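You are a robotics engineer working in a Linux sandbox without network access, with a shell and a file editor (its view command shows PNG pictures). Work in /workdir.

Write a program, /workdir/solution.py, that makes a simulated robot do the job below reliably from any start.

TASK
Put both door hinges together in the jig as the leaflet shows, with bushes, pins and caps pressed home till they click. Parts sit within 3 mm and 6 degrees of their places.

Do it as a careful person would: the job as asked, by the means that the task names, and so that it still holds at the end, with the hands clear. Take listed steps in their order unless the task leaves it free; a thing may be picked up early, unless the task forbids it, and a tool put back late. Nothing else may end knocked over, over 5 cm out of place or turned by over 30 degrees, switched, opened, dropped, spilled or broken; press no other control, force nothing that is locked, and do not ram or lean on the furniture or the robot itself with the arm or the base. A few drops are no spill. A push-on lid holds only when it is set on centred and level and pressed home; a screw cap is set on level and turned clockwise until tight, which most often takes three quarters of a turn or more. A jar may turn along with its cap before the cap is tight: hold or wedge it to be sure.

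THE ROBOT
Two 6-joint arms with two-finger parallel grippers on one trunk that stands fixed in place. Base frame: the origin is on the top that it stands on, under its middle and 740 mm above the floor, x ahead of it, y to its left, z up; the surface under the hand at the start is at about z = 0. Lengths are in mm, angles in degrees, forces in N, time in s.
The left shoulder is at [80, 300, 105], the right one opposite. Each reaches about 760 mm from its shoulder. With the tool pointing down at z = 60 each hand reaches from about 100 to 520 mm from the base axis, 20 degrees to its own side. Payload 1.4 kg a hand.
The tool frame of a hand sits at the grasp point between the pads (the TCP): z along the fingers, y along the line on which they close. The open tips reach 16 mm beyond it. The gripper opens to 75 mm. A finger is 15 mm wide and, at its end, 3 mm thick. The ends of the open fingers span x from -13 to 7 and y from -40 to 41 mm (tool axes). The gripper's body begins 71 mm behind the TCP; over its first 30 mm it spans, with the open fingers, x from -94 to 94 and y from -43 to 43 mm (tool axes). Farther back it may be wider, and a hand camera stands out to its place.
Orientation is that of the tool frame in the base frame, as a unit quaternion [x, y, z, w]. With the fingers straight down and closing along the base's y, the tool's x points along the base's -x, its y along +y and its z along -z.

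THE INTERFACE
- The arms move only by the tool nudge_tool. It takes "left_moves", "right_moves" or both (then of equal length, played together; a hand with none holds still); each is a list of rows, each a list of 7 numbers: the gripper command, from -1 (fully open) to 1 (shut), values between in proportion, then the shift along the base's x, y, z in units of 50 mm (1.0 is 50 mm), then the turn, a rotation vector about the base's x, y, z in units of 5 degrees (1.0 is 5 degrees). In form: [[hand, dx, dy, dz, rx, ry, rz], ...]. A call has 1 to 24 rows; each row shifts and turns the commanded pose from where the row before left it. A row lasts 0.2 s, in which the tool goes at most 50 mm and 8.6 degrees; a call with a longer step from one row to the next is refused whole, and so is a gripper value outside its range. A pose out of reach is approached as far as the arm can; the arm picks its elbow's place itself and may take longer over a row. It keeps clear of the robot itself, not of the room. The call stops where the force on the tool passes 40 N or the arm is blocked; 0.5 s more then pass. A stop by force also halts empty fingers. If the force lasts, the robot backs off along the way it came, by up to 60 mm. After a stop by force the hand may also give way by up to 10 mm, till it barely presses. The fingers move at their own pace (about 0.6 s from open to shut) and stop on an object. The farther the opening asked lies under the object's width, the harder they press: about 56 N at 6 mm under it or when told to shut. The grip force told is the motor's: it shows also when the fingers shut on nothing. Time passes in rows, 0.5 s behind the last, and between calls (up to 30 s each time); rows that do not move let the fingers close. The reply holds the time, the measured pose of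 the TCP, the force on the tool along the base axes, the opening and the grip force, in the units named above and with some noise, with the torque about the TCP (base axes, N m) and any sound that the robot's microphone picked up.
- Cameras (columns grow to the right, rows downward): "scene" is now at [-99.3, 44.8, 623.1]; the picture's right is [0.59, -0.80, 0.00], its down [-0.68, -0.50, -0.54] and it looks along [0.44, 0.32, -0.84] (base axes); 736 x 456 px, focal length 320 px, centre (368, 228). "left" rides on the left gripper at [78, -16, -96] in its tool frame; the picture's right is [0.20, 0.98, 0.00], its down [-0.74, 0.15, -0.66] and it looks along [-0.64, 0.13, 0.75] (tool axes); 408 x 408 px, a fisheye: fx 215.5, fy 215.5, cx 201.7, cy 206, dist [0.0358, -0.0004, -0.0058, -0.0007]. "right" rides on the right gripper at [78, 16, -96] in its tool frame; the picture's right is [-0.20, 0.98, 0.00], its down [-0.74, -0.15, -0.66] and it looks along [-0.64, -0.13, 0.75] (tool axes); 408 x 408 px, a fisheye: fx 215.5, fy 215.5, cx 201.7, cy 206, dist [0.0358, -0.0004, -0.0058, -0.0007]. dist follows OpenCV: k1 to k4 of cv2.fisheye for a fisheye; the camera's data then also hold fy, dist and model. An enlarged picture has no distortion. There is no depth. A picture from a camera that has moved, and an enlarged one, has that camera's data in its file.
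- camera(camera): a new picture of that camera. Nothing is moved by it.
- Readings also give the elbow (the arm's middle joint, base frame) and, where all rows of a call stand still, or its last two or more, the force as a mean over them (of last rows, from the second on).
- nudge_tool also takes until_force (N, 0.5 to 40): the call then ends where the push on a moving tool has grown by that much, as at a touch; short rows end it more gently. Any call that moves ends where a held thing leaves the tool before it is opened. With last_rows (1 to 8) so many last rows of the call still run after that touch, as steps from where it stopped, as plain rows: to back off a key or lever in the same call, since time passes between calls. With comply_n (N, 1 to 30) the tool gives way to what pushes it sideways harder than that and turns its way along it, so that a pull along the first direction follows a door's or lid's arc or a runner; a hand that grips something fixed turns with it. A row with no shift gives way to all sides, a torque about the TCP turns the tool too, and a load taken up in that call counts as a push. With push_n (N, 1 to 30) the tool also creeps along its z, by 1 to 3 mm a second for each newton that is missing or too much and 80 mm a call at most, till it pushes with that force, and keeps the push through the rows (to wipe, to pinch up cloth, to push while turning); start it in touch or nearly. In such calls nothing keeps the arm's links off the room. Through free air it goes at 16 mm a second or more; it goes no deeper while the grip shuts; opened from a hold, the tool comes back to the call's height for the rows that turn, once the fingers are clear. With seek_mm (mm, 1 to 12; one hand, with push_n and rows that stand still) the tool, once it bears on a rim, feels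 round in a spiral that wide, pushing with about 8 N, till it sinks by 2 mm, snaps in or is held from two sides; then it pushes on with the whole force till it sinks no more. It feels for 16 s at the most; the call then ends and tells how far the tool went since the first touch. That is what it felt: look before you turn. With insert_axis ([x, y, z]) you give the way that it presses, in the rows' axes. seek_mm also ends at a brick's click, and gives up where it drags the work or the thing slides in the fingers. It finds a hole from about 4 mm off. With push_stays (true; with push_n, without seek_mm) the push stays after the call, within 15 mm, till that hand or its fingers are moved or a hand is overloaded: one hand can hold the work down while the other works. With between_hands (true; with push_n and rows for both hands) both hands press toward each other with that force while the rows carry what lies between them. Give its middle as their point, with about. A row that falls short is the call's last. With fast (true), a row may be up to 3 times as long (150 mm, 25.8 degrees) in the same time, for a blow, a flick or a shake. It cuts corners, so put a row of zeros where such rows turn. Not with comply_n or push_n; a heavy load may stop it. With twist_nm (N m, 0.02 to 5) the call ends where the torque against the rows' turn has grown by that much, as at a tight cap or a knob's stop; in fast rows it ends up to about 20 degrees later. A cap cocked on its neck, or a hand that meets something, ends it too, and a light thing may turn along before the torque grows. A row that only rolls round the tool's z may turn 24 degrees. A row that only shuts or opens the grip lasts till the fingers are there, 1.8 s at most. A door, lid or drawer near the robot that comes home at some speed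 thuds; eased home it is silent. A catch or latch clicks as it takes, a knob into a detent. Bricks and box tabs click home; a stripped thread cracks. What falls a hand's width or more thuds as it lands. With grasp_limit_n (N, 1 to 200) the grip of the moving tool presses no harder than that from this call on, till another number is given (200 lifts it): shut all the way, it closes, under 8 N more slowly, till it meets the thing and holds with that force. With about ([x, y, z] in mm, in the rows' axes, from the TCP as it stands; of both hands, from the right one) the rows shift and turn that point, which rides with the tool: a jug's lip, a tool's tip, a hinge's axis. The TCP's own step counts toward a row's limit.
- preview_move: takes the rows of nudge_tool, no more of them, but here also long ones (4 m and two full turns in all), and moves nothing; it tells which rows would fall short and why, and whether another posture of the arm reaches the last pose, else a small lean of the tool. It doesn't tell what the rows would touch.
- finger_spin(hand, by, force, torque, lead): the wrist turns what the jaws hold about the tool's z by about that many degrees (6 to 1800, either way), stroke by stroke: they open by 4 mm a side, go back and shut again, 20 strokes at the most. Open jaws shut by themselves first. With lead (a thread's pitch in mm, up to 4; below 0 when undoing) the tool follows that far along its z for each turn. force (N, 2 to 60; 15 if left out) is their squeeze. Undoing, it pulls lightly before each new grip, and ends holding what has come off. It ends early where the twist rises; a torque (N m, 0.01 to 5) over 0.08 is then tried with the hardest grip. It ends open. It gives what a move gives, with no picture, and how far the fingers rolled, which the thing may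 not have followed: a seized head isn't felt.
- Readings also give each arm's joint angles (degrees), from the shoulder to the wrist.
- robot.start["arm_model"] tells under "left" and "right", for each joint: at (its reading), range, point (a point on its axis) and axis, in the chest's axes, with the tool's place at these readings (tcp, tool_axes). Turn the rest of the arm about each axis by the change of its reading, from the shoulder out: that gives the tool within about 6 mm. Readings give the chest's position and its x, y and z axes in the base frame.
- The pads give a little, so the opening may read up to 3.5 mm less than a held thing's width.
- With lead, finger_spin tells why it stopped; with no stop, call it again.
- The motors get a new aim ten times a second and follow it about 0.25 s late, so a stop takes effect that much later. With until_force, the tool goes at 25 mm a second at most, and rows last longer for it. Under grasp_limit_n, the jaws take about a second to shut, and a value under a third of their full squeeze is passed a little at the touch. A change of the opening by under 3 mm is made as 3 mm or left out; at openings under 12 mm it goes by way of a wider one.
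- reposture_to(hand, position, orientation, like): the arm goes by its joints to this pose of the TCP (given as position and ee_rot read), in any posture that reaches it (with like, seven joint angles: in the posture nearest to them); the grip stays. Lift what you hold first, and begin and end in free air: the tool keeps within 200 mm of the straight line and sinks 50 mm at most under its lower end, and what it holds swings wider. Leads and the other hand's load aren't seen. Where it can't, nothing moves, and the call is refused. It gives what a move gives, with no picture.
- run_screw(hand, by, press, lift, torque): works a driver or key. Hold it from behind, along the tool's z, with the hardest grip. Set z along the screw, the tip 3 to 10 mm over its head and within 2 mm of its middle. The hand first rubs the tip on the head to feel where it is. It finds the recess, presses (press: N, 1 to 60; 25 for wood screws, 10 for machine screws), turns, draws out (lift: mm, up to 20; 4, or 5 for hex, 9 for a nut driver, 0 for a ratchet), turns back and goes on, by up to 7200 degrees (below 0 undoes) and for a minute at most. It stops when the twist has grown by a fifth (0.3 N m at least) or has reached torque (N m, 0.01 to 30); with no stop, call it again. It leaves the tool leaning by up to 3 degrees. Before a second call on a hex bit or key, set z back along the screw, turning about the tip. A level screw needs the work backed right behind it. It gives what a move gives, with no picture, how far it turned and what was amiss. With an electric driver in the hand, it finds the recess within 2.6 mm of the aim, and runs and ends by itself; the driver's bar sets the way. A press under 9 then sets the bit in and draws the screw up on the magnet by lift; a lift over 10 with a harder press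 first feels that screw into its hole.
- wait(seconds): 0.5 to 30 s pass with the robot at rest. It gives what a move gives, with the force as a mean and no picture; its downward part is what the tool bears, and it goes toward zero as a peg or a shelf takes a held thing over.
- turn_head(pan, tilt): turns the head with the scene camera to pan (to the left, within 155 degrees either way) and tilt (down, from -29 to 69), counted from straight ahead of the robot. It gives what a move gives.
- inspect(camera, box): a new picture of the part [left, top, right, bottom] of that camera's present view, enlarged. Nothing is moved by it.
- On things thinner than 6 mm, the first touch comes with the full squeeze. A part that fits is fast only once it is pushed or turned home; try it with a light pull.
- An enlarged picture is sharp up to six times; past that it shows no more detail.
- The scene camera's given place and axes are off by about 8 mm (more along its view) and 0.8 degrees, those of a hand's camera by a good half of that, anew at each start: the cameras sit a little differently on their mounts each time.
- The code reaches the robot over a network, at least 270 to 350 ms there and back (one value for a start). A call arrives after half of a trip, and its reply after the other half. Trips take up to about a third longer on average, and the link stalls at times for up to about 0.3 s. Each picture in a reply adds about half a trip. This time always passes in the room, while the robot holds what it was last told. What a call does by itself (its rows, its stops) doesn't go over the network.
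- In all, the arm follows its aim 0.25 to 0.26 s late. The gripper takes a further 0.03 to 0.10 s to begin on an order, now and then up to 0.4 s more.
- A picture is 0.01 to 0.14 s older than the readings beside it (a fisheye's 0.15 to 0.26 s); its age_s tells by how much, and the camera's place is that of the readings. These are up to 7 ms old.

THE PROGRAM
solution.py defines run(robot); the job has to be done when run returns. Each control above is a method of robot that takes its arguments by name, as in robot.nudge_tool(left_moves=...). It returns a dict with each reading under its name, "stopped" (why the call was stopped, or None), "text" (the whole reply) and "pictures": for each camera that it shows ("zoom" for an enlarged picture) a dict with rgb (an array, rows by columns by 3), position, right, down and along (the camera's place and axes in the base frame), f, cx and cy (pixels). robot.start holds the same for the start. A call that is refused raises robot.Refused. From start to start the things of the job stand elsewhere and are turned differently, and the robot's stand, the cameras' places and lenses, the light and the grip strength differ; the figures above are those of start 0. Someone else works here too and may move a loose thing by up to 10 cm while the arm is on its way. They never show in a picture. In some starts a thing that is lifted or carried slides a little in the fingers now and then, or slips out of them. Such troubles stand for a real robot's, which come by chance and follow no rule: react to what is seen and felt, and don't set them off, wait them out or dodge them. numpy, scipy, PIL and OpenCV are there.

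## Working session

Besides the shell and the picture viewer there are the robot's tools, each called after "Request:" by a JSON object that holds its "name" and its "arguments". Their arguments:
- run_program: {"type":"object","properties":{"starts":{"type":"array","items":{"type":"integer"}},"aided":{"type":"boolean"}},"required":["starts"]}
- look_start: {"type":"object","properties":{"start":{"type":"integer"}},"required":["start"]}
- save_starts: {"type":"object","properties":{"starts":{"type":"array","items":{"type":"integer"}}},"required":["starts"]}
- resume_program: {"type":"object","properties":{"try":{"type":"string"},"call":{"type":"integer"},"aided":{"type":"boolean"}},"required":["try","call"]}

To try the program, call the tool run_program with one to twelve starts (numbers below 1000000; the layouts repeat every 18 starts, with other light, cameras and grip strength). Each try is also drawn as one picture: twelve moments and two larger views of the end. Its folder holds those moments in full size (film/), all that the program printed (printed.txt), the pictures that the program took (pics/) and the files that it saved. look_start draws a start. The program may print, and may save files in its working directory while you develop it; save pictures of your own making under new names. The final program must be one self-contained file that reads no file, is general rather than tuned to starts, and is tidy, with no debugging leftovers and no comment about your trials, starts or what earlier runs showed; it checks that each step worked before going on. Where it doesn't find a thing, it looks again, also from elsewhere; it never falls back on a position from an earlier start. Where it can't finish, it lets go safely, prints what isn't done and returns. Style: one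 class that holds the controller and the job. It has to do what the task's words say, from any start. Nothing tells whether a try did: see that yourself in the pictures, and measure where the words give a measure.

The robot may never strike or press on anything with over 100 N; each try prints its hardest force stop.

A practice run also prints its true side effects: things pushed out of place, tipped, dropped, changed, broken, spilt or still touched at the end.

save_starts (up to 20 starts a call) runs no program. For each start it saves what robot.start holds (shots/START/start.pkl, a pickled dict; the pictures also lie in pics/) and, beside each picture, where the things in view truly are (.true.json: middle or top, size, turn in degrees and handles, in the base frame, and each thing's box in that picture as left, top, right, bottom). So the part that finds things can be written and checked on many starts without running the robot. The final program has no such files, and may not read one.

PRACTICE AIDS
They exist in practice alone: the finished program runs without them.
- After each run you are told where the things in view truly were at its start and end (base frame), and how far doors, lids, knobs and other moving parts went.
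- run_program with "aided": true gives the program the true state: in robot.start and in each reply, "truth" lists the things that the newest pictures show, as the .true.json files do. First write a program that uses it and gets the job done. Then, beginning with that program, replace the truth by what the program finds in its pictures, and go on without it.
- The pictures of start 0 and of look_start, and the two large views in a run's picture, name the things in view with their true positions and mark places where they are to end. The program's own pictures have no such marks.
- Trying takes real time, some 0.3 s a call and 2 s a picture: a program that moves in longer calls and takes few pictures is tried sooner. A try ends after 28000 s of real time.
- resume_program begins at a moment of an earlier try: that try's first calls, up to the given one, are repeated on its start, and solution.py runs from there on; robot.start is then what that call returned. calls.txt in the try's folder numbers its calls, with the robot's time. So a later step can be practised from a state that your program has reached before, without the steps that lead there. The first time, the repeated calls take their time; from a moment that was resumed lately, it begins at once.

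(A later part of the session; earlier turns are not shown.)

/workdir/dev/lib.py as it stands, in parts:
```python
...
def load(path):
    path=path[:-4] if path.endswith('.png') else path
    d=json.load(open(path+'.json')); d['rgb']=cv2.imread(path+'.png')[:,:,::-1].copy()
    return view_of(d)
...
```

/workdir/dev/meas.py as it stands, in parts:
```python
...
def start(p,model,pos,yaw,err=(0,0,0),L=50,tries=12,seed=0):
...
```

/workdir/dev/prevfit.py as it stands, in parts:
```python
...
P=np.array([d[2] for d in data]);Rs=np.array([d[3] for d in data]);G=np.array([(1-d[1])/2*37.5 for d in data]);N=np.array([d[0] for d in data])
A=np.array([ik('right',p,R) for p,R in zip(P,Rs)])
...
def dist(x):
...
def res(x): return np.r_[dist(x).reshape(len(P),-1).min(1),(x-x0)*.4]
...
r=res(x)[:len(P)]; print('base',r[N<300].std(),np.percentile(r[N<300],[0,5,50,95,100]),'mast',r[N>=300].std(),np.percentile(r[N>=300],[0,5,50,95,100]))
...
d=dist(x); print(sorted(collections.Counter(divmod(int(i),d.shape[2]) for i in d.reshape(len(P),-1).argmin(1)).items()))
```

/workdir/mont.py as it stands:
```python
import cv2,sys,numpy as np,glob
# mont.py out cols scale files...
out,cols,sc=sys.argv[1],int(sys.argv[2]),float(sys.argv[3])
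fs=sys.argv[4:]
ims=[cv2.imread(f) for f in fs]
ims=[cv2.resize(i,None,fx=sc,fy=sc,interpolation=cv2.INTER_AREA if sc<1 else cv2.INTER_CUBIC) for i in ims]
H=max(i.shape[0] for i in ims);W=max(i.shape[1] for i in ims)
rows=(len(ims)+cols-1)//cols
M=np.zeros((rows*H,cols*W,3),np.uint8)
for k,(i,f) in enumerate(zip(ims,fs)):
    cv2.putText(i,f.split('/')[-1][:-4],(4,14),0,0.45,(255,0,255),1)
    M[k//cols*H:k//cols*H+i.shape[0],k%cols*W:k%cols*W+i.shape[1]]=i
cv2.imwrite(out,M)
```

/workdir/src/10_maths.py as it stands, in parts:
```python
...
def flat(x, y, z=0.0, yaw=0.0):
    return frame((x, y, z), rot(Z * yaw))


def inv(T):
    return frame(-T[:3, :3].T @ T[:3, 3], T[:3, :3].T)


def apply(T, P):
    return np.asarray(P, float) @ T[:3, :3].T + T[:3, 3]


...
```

View /workdir/view/a.png

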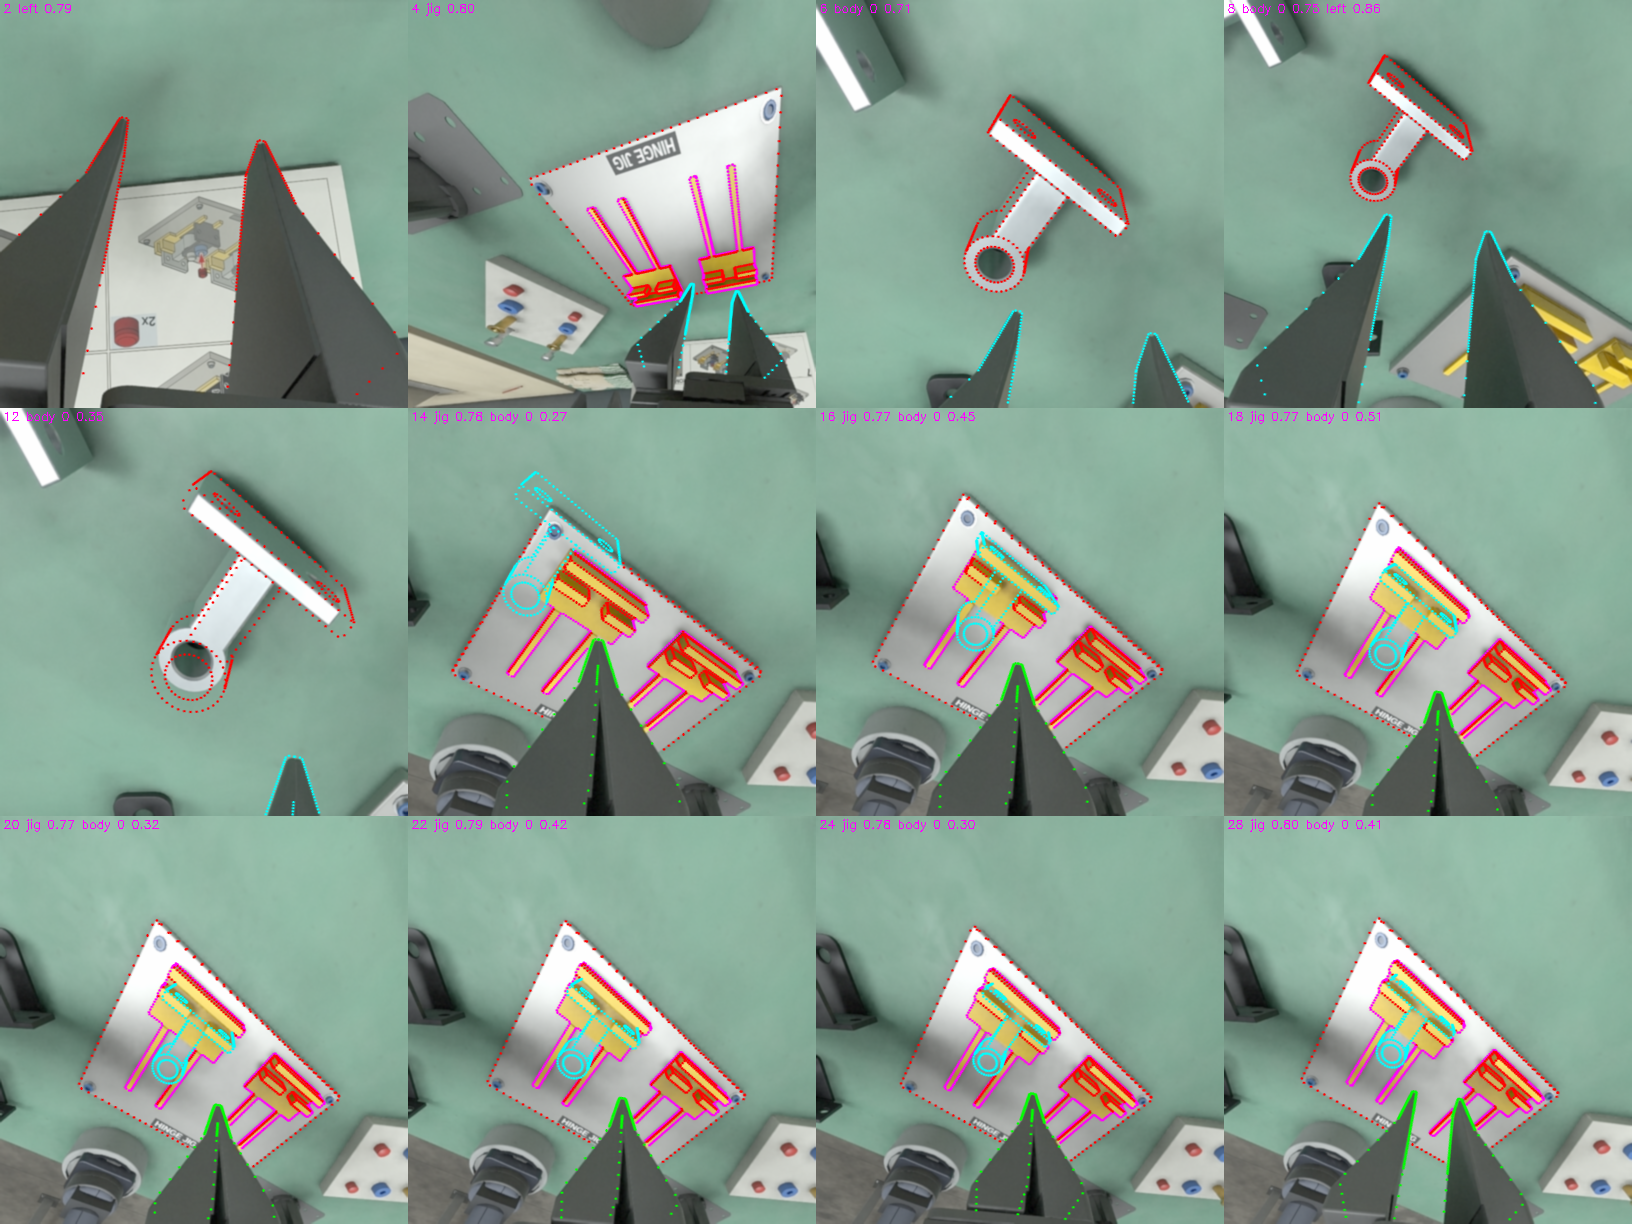

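```bash
cd /workdir; python3 mont.py view/b.png 2 1.1 shots/8/pics/000_scene.png shots/12/pics/000_scene.png shots/10/pics/000_scene.png shots/3/pics/000_scene.png shots/4/pics/000_scene.png shots/13/pics/000_scene.png; cd dev; python3 - <<'E'
from lib import *
L=pickle.load(open('layouts.pkl','rb'))
for s in range(18):
    J=flat(*L[s]['jig'][:2],0,L[s]['jig'][2])
    print(s,L[s]['jig'],[(t['name'][:7],[int(x) for x in apply(inv(J),t['centre'])[:2]],int((t['yaw']-L[s]['jig'][2]+180)%360-180)) for t in L[s]['things'] if t['name'] in('leaflet','hinge parts board','body leaf','forked door leaf')])
E
```

```text
0 (np.int64(218), np.int64(287), 87) [('body le', [-172, 127], 35), ('forked ', [-165, -136], -25), ('body le', [-335, 64], -3), ('forked ', [-287, -141], -26), ('hinge p', [286, -74], 4)]
1 (np.int64(176), np.int64(-40), 270) [('body le', [-231, 109], -3), ('forked ', [-201, -150], 22), ('body le', [-335, 112], -35), ('forked ', [-196, -24], 35), ('hinge p', [322, 81], 30), ('leaflet', [15, 334], -5)]
2 (np.int64(236), np.int64(293), 87) [('body le', [-221, 76], -2), ('forked ', [-172, -169], 21), ('body le', [-354, 47], -14), ('forked ', [-256, -125], 3), ('hinge p', [292, 106], -32)]
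3 (np.int64(143), np.int64(-199), 315) [('body le', [-168, 150], -2), ('forked ', [-215, -147], -28), ('body le', [-305, 165], -42), ('forked ', [-334, -123], 22), ('hinge p', [332, -63], 10), ('leaflet', [-64, 344], 8)]
4 (np.int64(191), np.int64(-154), 267) [('body le', [-154, 103], 30), ('forked ', [-226, -98], 12), ('body le', [-292, 92], -37), ('forked ', [-345, -62], 30), ('leaflet', [-39, 339], -6), ('hinge p', [330, 20], 34)]
5 (np.int64(242), np.int64(302), 87) [('body le', [-219, 45], 19), ('forked ', [-211, -150], 13), ('body le', [-324, 70], 8), ('forked ', [-314, -102], 9), ('hinge p', [268, 128], 0)]
6 (np.int64(209), np.int64(-184), 315) [('body le', [-178, 144], -16), ('forked ', [-170, -14], -8), ('body le', [-347, 101], 28), ('forked ', [-251, -163], -30), ('hinge p', [330, -89], -27), ('leaflet', [96, 347], 6)]
7 (np.int64(206), np.int64(311), 90) [('body le', [-251, 66], -13), ('forked ', [-248, -109], -32), ('body le', [-390, 9], -35), ('forked ', [-349, -91], -17), ('hinge p', [298, 67], 33)]
8 (np.int64(113), np.int64(-199), 273) [('body le', [-197, 172], -9), ('forked ', [-180, 51], -4), ('body le', [-286, 153], 10), ('forked ', [-301, 7], -23), ('leaflet', [-31, 375], 4), ('hinge p', [298, 26], -16)]
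9 (np.int64(224), np.int64(302), 87) [('body le', [-229, 131], 5), ('forked ', [-186, -151], 8), ('body le', [-257, 11], -27), ('forked ', [-278, -134], 13), ('hinge p', [279, -30], -12)]
10 (np.int64(161), np.int64(-187), 315) [('body le', [-188, 122], 39), ('forked ', [-233, -113], 25), ('body le', [-295, 166], -3), ('forked ', [-356, -77], -22), ('hinge p', [311, -40], 25), ('leaflet', [48, 318], -2)]
11 (np.int64(218), np.int64(296), 87) [('body le', [-193, 33], -21), ('forked ', [-179, -123], 5), ('body le', [-336, 96], -31), ('forked ', [-316, -134], 22), ('hinge p', [308, -123], 9), ('leaflet', [69, 377], 4)]
12 (np.int64(122), np.int64(185), 273) [('body le', [-220, 154], 7), ('forked ', [-260, -129], -30), ('body le', [-317, 124], 0), ('forked ', [-243, 27], 17), ('leaflet', [-118, 361], -10), ('hinge p', [276, 99], 2)]
13 (np.int64(239), np.int64(-253), 90) [('body le', [-223, 154], 21), ('forked ', [-124, -134], -29), ('body le', [-209, 24], 4), ('forked ', [-310, 15], -14), ('hinge p', [305, -2], 2)]
14 (np.int64(224), np.int64(302), 93) [('body le', [-202, 154], -32), ('forked ', [-212, -76], 4), ('body le', [-333, 134], 12), ('forked ', [-308, -119], -14), ('hinge p', [324, 15], -9)]
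15 (np.int64(179), np.int64(-151), 267) [('body le', [-203, 81], -29), ('forked ', [-188, -86], -8), ('body le', [-345, -6], 2), ('forked ', [-277, -91], -2), ('hinge p', [282, 71], 21)]
16 (np.int64(215), np.int64(311), 93) [('body le', [-186, 143], -19), ('forked ', [-197, -118], -36), ('body le', [-365, 55], -1), ('forked ', [-326, -134], 40), ('hinge p', [281, -5], -7)]
17 (np.int64(233), np.int64(-181), 315) [('body le', [-170, 6], 4), ('forked ', [-168, -158], 23), ('body le', [-270, 160], -5), ('forked ', [-293, -136], -1), ('leaflet', [65, 332], 3), ('hinge p', [330, -18], -4)]
```

View /workdir/view/b.png

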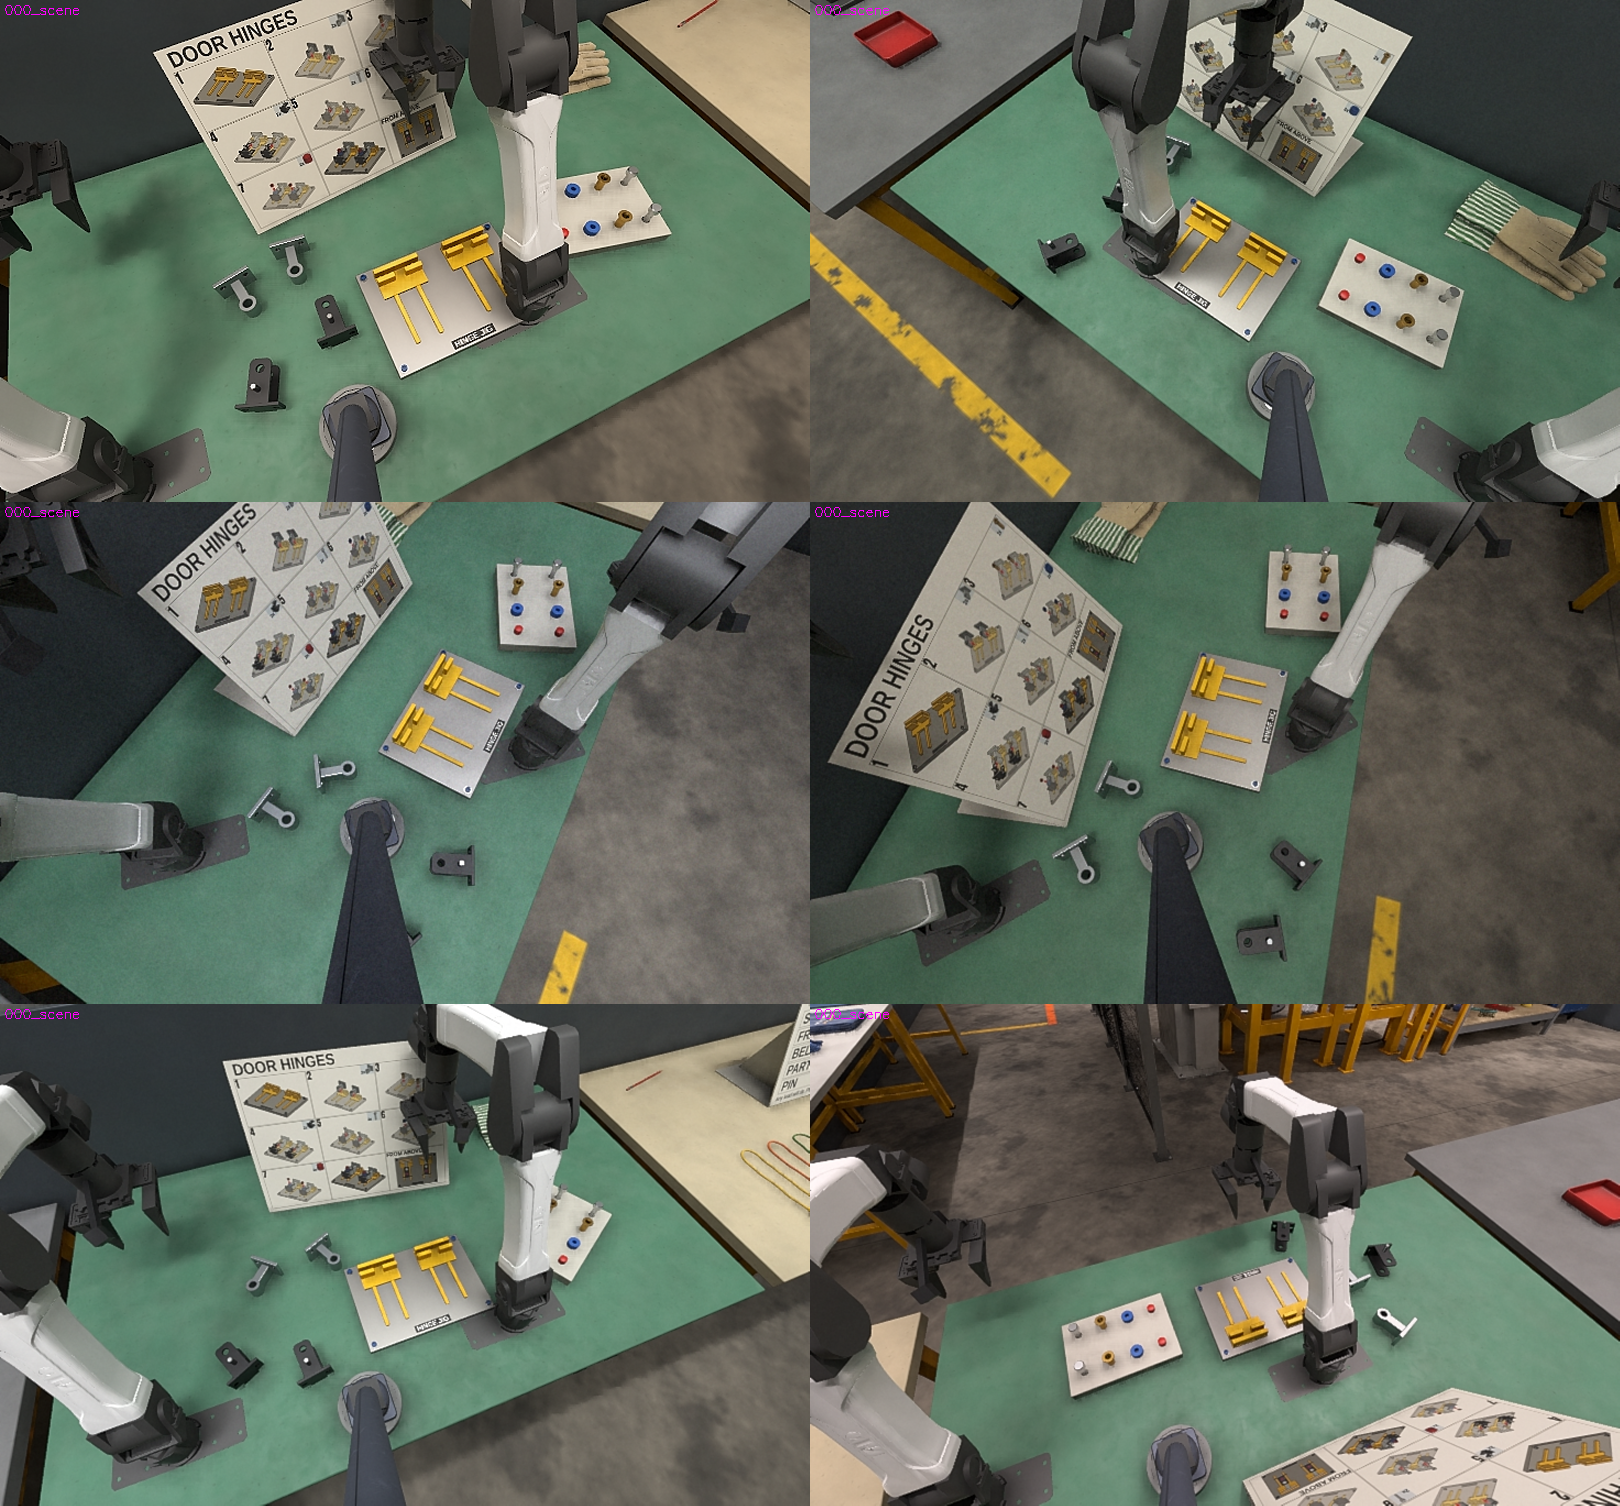

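```bash
cd /workdir; cat dev/prev.py dev/prevfit.py; sed -n '/def run/,$p' runs/011_start13/solution.py; python3 -c "
import pickle;d=pickle.load(open('shots/0/start.pkl','rb'));print(d['arm_model']['left'].keys(), [k for k in d['arm_model']])"
```

```text
import sys; sys.path.insert(0,'/workdir')
from kin import *
import pickle,re
np.set_printoptions(precision=0,suppress=True,linewidth=170)
D=pickle.load(open('/workdir/runs/011_start13/prev.pkl','rb'))
B=[]
for n,(g,poses,t) in enumerate(D):
    m=re.search(r"\(row (\d+): ([^;]*); short by ([\d.]+) mm and ([\d.]+)",t)
    if not m: B.append((n,g,None,poses)); continue
    i=int(m[1])-1
    if 'meet' not in m[2] or i<(1 if n<300 else 4) or float(m[4])>1: B.append((n,g,'other '+m[2]+m[1],poses)); continue
    p,R=poses[i]; d=poses[i-1][0]-p; p=p+d/np.linalg.norm(d)*float(m[3])
    B.append((n,g,(p,R),poses))
if __name__=='__main__':
    import collections
    print(collections.Counter(b[2][:30] if isinstance(b[2],str) else b[2] is None for b in B))
    rows=[]
    for n,g,b,poses in B[:300]:
        if isinstance(b,tuple):
            p,R=b; e=Rotation.from_matrix(R@DOWN.T).as_euler('ZYX',degrees=True)
            rows.append((g,e[0],-e[1],e[2],p[2],p[0]-60))
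    rows=np.array(rows)
    r=rows[(abs(rows[:,2])<.1)&(abs(rows[:,3])<.1)]
    print(r[np.argsort(r[:,1])][:,[0,1,4,5]].T)
    r=rows[(rows[:,2]<-10)&(abs(rows[:,3])<.1)]
    print(r[np.argsort(r[:,1])][:,[0,1,2,4,5]].T)
from prev import *
from scipy.optimize import least_squares
np.set_printoptions(precision=1,suppress=True,linewidth=170)
data=[(n,g,*b) for n,g,b,_ in B if isinstance(b,tuple)]
P=np.array([d[2] for d in data]);Rs=np.array([d[3] for d in data]);G=np.array([(1-d[1])/2*37.5 for d in data]);N=np.array([d[0] for d in data])
A=np.array([ik('right',p,R) for p,R in zip(P,Rs)])
R1=np.array([rot([0,0,a[0]]) for a in A]); base=np.array([60,-300,105.])
S=base+R1@[20,0,0]; U=np.array([r@rot([0,a[1],0])@[0,0,1] for r,a in zip(R1,A)]); V=np.array([r@rot([0,a[1],0])@[1,0,0] for r,a in zip(R1,A)])
Rw=np.array([r@rot([0,a[1]+a[2]+a[3],0]) for r,a in zip(R1,A)]); W=P-Rs@[44,0,166.3]
def seg(X,a,b):
    d=b-a; t=np.clip(((X-a[:,None])*d[:,None]).sum(2)/(d*d).sum(1)[:,None],0,1); return np.linalg.norm(X-a[:,None]-t[...,None]*d[:,None],axis=2)
# x,|y|,z,r, moves with finger
H0=np.array([[0,2,12,6],[0,8,-25,10],[-2,14,-60,12],[-80,14,-66,12],[-35,8,-25,10],[-10,35,-88,14],[-70,35,-88,14],[-44,0,-125,32]],float); mv=np.array([1,1,1,1,1,0,0,0])
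x0=np.r_[H0.ravel(), 78,16,-96,16, 30,0,-110,8, 0,0,40,38, -74,0,0,38, -20,0,0,34,  42,70, 52,0,0, 34,0, 30,0,-160,600, 45,30]
def dist(x):
    H=x[:32].reshape(-1,4); pts=[];rad=[]
    for h,m in zip(H,mv):
        for s in(-1,1):
            q=np.tile(h[:3]*[1,s,1],(len(P),1)); q[:,1]+=s*m*G; pts.append(P+np.einsum('nij,nj->ni',Rs,q)); rad.append(h[3])
    for h in x[32:40].reshape(-1,4): pts.append(P+Rs@h[:3]); rad.append(h[3])
    for h in x[40:52].reshape(-1,4): pts.append(W+Rw@h[:3]); rad.append(h[3])
    X=np.stack(pts,1); rad=np.array(rad); o=x[52:]; one=np.ones((len(P),1))
    sc=S+R1@[o[3],0,o[4]]
    d=[seg(X,one*[60,-300,0],one*[60,-300,o[1]])-o[0],seg(X,sc-R1@[0,10,0],sc+R1@[0,10,0])-o[2],seg(X,S+V*o[6],S+U*264+V*o[6])-o[5],seg(X,one*[o[8],0,0],one*[o[9],0,o[10]])-o[7],seg(X,one*[0,0,-20],one*[0,0,o[12]-20])-o[11]]
    return np.stack(d,1)-rad
def res(x): return np.r_[dist(x).reshape(len(P),-1).min(1),(x-x0)*.4]
print(res(x0)[:len(P)].std(),res(x0)[:len(P)].mean())
x=least_squares(res,x0,loss='soft_l1',f_scale=3).x
r=res(x)[:len(P)]; print('base',r[N<300].std(),np.percentile(r[N<300],[0,5,50,95,100]),'mast',r[N>=300].std(),np.percentile(r[N>=300],[0,5,50,95,100]))
print(x[:52].reshape(-1,4),x[52:])
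import collections
d=dist(x); print(sorted(collections.Counter(divmod(int(i),d.shape[2]) for i in d.reshape(len(P),-1).argmin(1)).items()))
def run(robot):
    b=B(robot); h='right'
    rng=np.random.default_rng(0); out=[]
    def prev(poses):
        p0,R0_=b.pose(h); rows=[]
        for p,R in poses:
            rows.append([float(x) for x in [g,*((p-p0)/50),*(rotvec(R@R0_.T)/5)]]); p0,R0_=p,R
        t=robot.preview_move(right_moves=rows)['text']
        out.append((g,poses,t))
    b.go(h,[360,-300,100],tool(0))
    for g in (0.2,-1):
      b.g[h]=g; b.rows(h,[[g,0,0,0,0,0,0]]*4)
      for k in range(220 if g>0 else 80):
        while True:
            z=rng.uniform(20,130); yaw=rng.uniform(-115,115); pitch=rng.choice([0,rng.uniform(-45,30)]); roll=rng.choice([0,0,rng.uniform(-25,25)])
            R=tool(yaw,pitch,roll)
            poses=[(np.array([60+r,-300,z]),R) for r in np.linspace(250,20,24)]
            if min(margin(h,ik(h,*q)) for q in poses[:12])>1: break
        prev(poses)
    for t in out[:8]: print(t[2])
    g=0.2; b.g[h]=g; b.go(h,[200,-200,100],tool(35))
    n=0
    while n<250:
        z=rng.uniform(20,140); a=rng.uniform(-150,40); yaw=rng.uniform(-115,115); pitch=rng.choice([0,rng.uniform(-35,45)])
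        T=np.array([rng.uniform(-170,40),0,z]); d=np.array([np.cos(np.radians(a)),np.sin(np.radians(a)),0])
        S=T+d*230; az=np.degrees(np.arctan2(S[1]+300,S[0]-60)); R=tool(az+yaw,pitch)
        if not 200<np.hypot(S[1]+300,S[0]-60)<430: continue
        poses=[(np.array([60+230*np.cos(x),-300+230*np.sin(x),100]),tool(np.degrees(x))) for x in np.radians(np.linspace(35,az,3))]
        if 50<az: continue
        poses+=[(T+d*r,R) for r in np.linspace(230,-60,21)]
        if min(margin(h,ik(h,*q)) for q in poses[:16])<1: continue
        prev(poses); n+=1
    b.go(h,[200,-400,100],tool(-35)); b.go(h,[0,-520,100],tool(-100)); b.go(h,[0,-520,100],tool(-100))
    pickle.dump(out,open('prev.pkl','wb'))
dict_keys(['at', 'range', 'point', 'axis', 'slides', 'tcp', 'tool_axes']) ['left', 'right']
```

```bash
cd /workdir/dev; python3 - <<'E'
s=open('prevfit.py').read()
s=s.replace("42,70, 52,0,0, 34,0, 30,0,-160,600, 45,30]","42,70, 44,4,4, 50,-15, 26,0,-160,600, 55,20]")
s=s.replace("def res(x): return np.r_[dist(x).reshape(len(P),-1).min(1),(x-x0)*.4]","wt=np.full(len(x0),.4); wt[60:63]=3\ndef res(x): return np.r_[dist(x).reshape(len(P),-1).min(1),(x-x0)*wt]")
s+='''
k=np.flatnonzero(N>=300); dd=d.reshape(len(P),-1).argmin(1)
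for i in k[np.argsort(r[k])][list(range(8))+list(range(-8,0))]: print(P[i],A[i],r[i].round(1),divmod(int(dd[i]),5))
print(len(k))
'''
open('prevfit2.py','w').write(s)
E
timeout 250 python3 prevfit2.py; cd ..; python3 mont.py view/b.png 3 .7 runs/010*/pics/06[14]_left.png runs/010*/pics/07[37]_scene.png  runs/010*/pics/069_scene.png runs/010*/pics/067_scene.png
```

```text
11.006002200895466 6.5121688230657035
base 3.459009240370028 [-10.8  -4.9  -0.2   6.5  12.6] mast 3.937247736490097 [-8.4 -4.9 -0.1  6.7 32.1]
[[   0.6    1.3   13.1    7.2]
 [   7.4    8.5  -29.8    3.8]
 [   1.2   12.9  -65.7   14.9]
 [ -79.5   15.3  -73.6   21.5]
 [ -37.3    7.4  -14.9    6.6]
 [  -6.8   30.9  -85.2   15. ]
 [ -70.    35.   -88.    14. ]
 [ -44.    -0.  -125.    32. ]
 [  85.7   19.5 -112.9   14.4]
 [  28.3    1.7 -111.2    4.5]
 [  -0.    -0.    40.    38. ]
 [ -74.     0.     0.    38. ]
 [ -20.     0.     0.    34. ]] [  37.8   70.    40.7    5.8    6.2   55.7  -16.7   17.9   41.  -173.9  599.6   60.    33. ]
[((0, 0), 1), ((1, 0), 15), ((1, 1), 11), ((1, 2), 27), ((1, 3), 17), ((1, 4), 39), ((1, 5), 30), ((1, 6), 6), ((1, 7), 6), ((1, 8), 8), ((1, 9), 3), ((1, 10), 10), ((1, 11), 7), ((1, 16), 30), ((1, 17), 1), ((2, 10), 1), ((2, 16), 69), ((3, 0), 6), ((3, 1), 51), ((3, 5), 8), ((3, 6), 3), ((3, 7), 39), ((3, 9), 11), ((3, 16), 46), ((4, 0), 10), ((4, 1), 61), ((4, 7), 2), ((4, 9), 5)]
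[42.3 -5.3 68.6] [ 85.3   2.9  24.6  62.5   0.  108.7] -8.4 (16, 4)
[ 34.2  -7.8 124.5] [91.7 13.4 -0.3 76.9  0.  22.7] -8.2 (12, 4)
[ 32.1  -6.3 133.8] [ 95.1 -10.6  23.7  49.6   1.4  -2.7] -8.0 (12, 4)
[ 33.9  -9.8 126.6] [92.7 13.4 -0.8 77.4  0.  16.7] -7.3 (12, 4)
[ 31.    0.3 139.8] [95.3 16.4 -7.6 81.2  0.   1.7] -7.0 (12, 4)
[ 36.8  -0.2 123.6] [92.3 15.6 -2.9 77.3  0.  14.3] -6.7 (12, 4)
[ 34.7  -0.7 130.3] [93.  15.6 -4.5 78.8  0.  12.6] -6.6 (12, 4)
[ 31.8  -7.1 136.3] [94.2 14.5 -4.3 79.9  0.   8.6] -6.4 (12, 4)
[124.2 -38.7  49.6] [ 84.5   5.8  25.9  58.3   0.  -62.1] 7.0 (14, 0)
[ 80.  -31.6  55.4] [ 88.2  10.6  18.9  60.4   0.  -15.2] 7.3 (14, 2)
[56.8 -8.1 91.9] [100.  -21.5  47.2  24.9 -22.9  25.4] 7.4 (12, 4)
[ 65.8 -22.9  75.5] [ 98.1 -13.2  40.1  38.9 -25.8  44.1] 7.6 (13, 3)
[ 58.  -13.5  96.1] [91.4 13.   6.7 70.4  0.  -6.8] 8.2 (12, 4)
[ 50.2 -26.2 103.1] [90.2 10.   8.7 71.3  0.  11.6] 8.5 (12, 4)
[113.6 -58.4  39.3] [ 87.1   0.7  33.8  55.5   0.  -70. ] 9.3 (13, 4)
[173.9 -92.   29.2] [ 53.9 -31.3  65.8  16.7  15.2 -18.1] 32.1 (11, 3)
244
```

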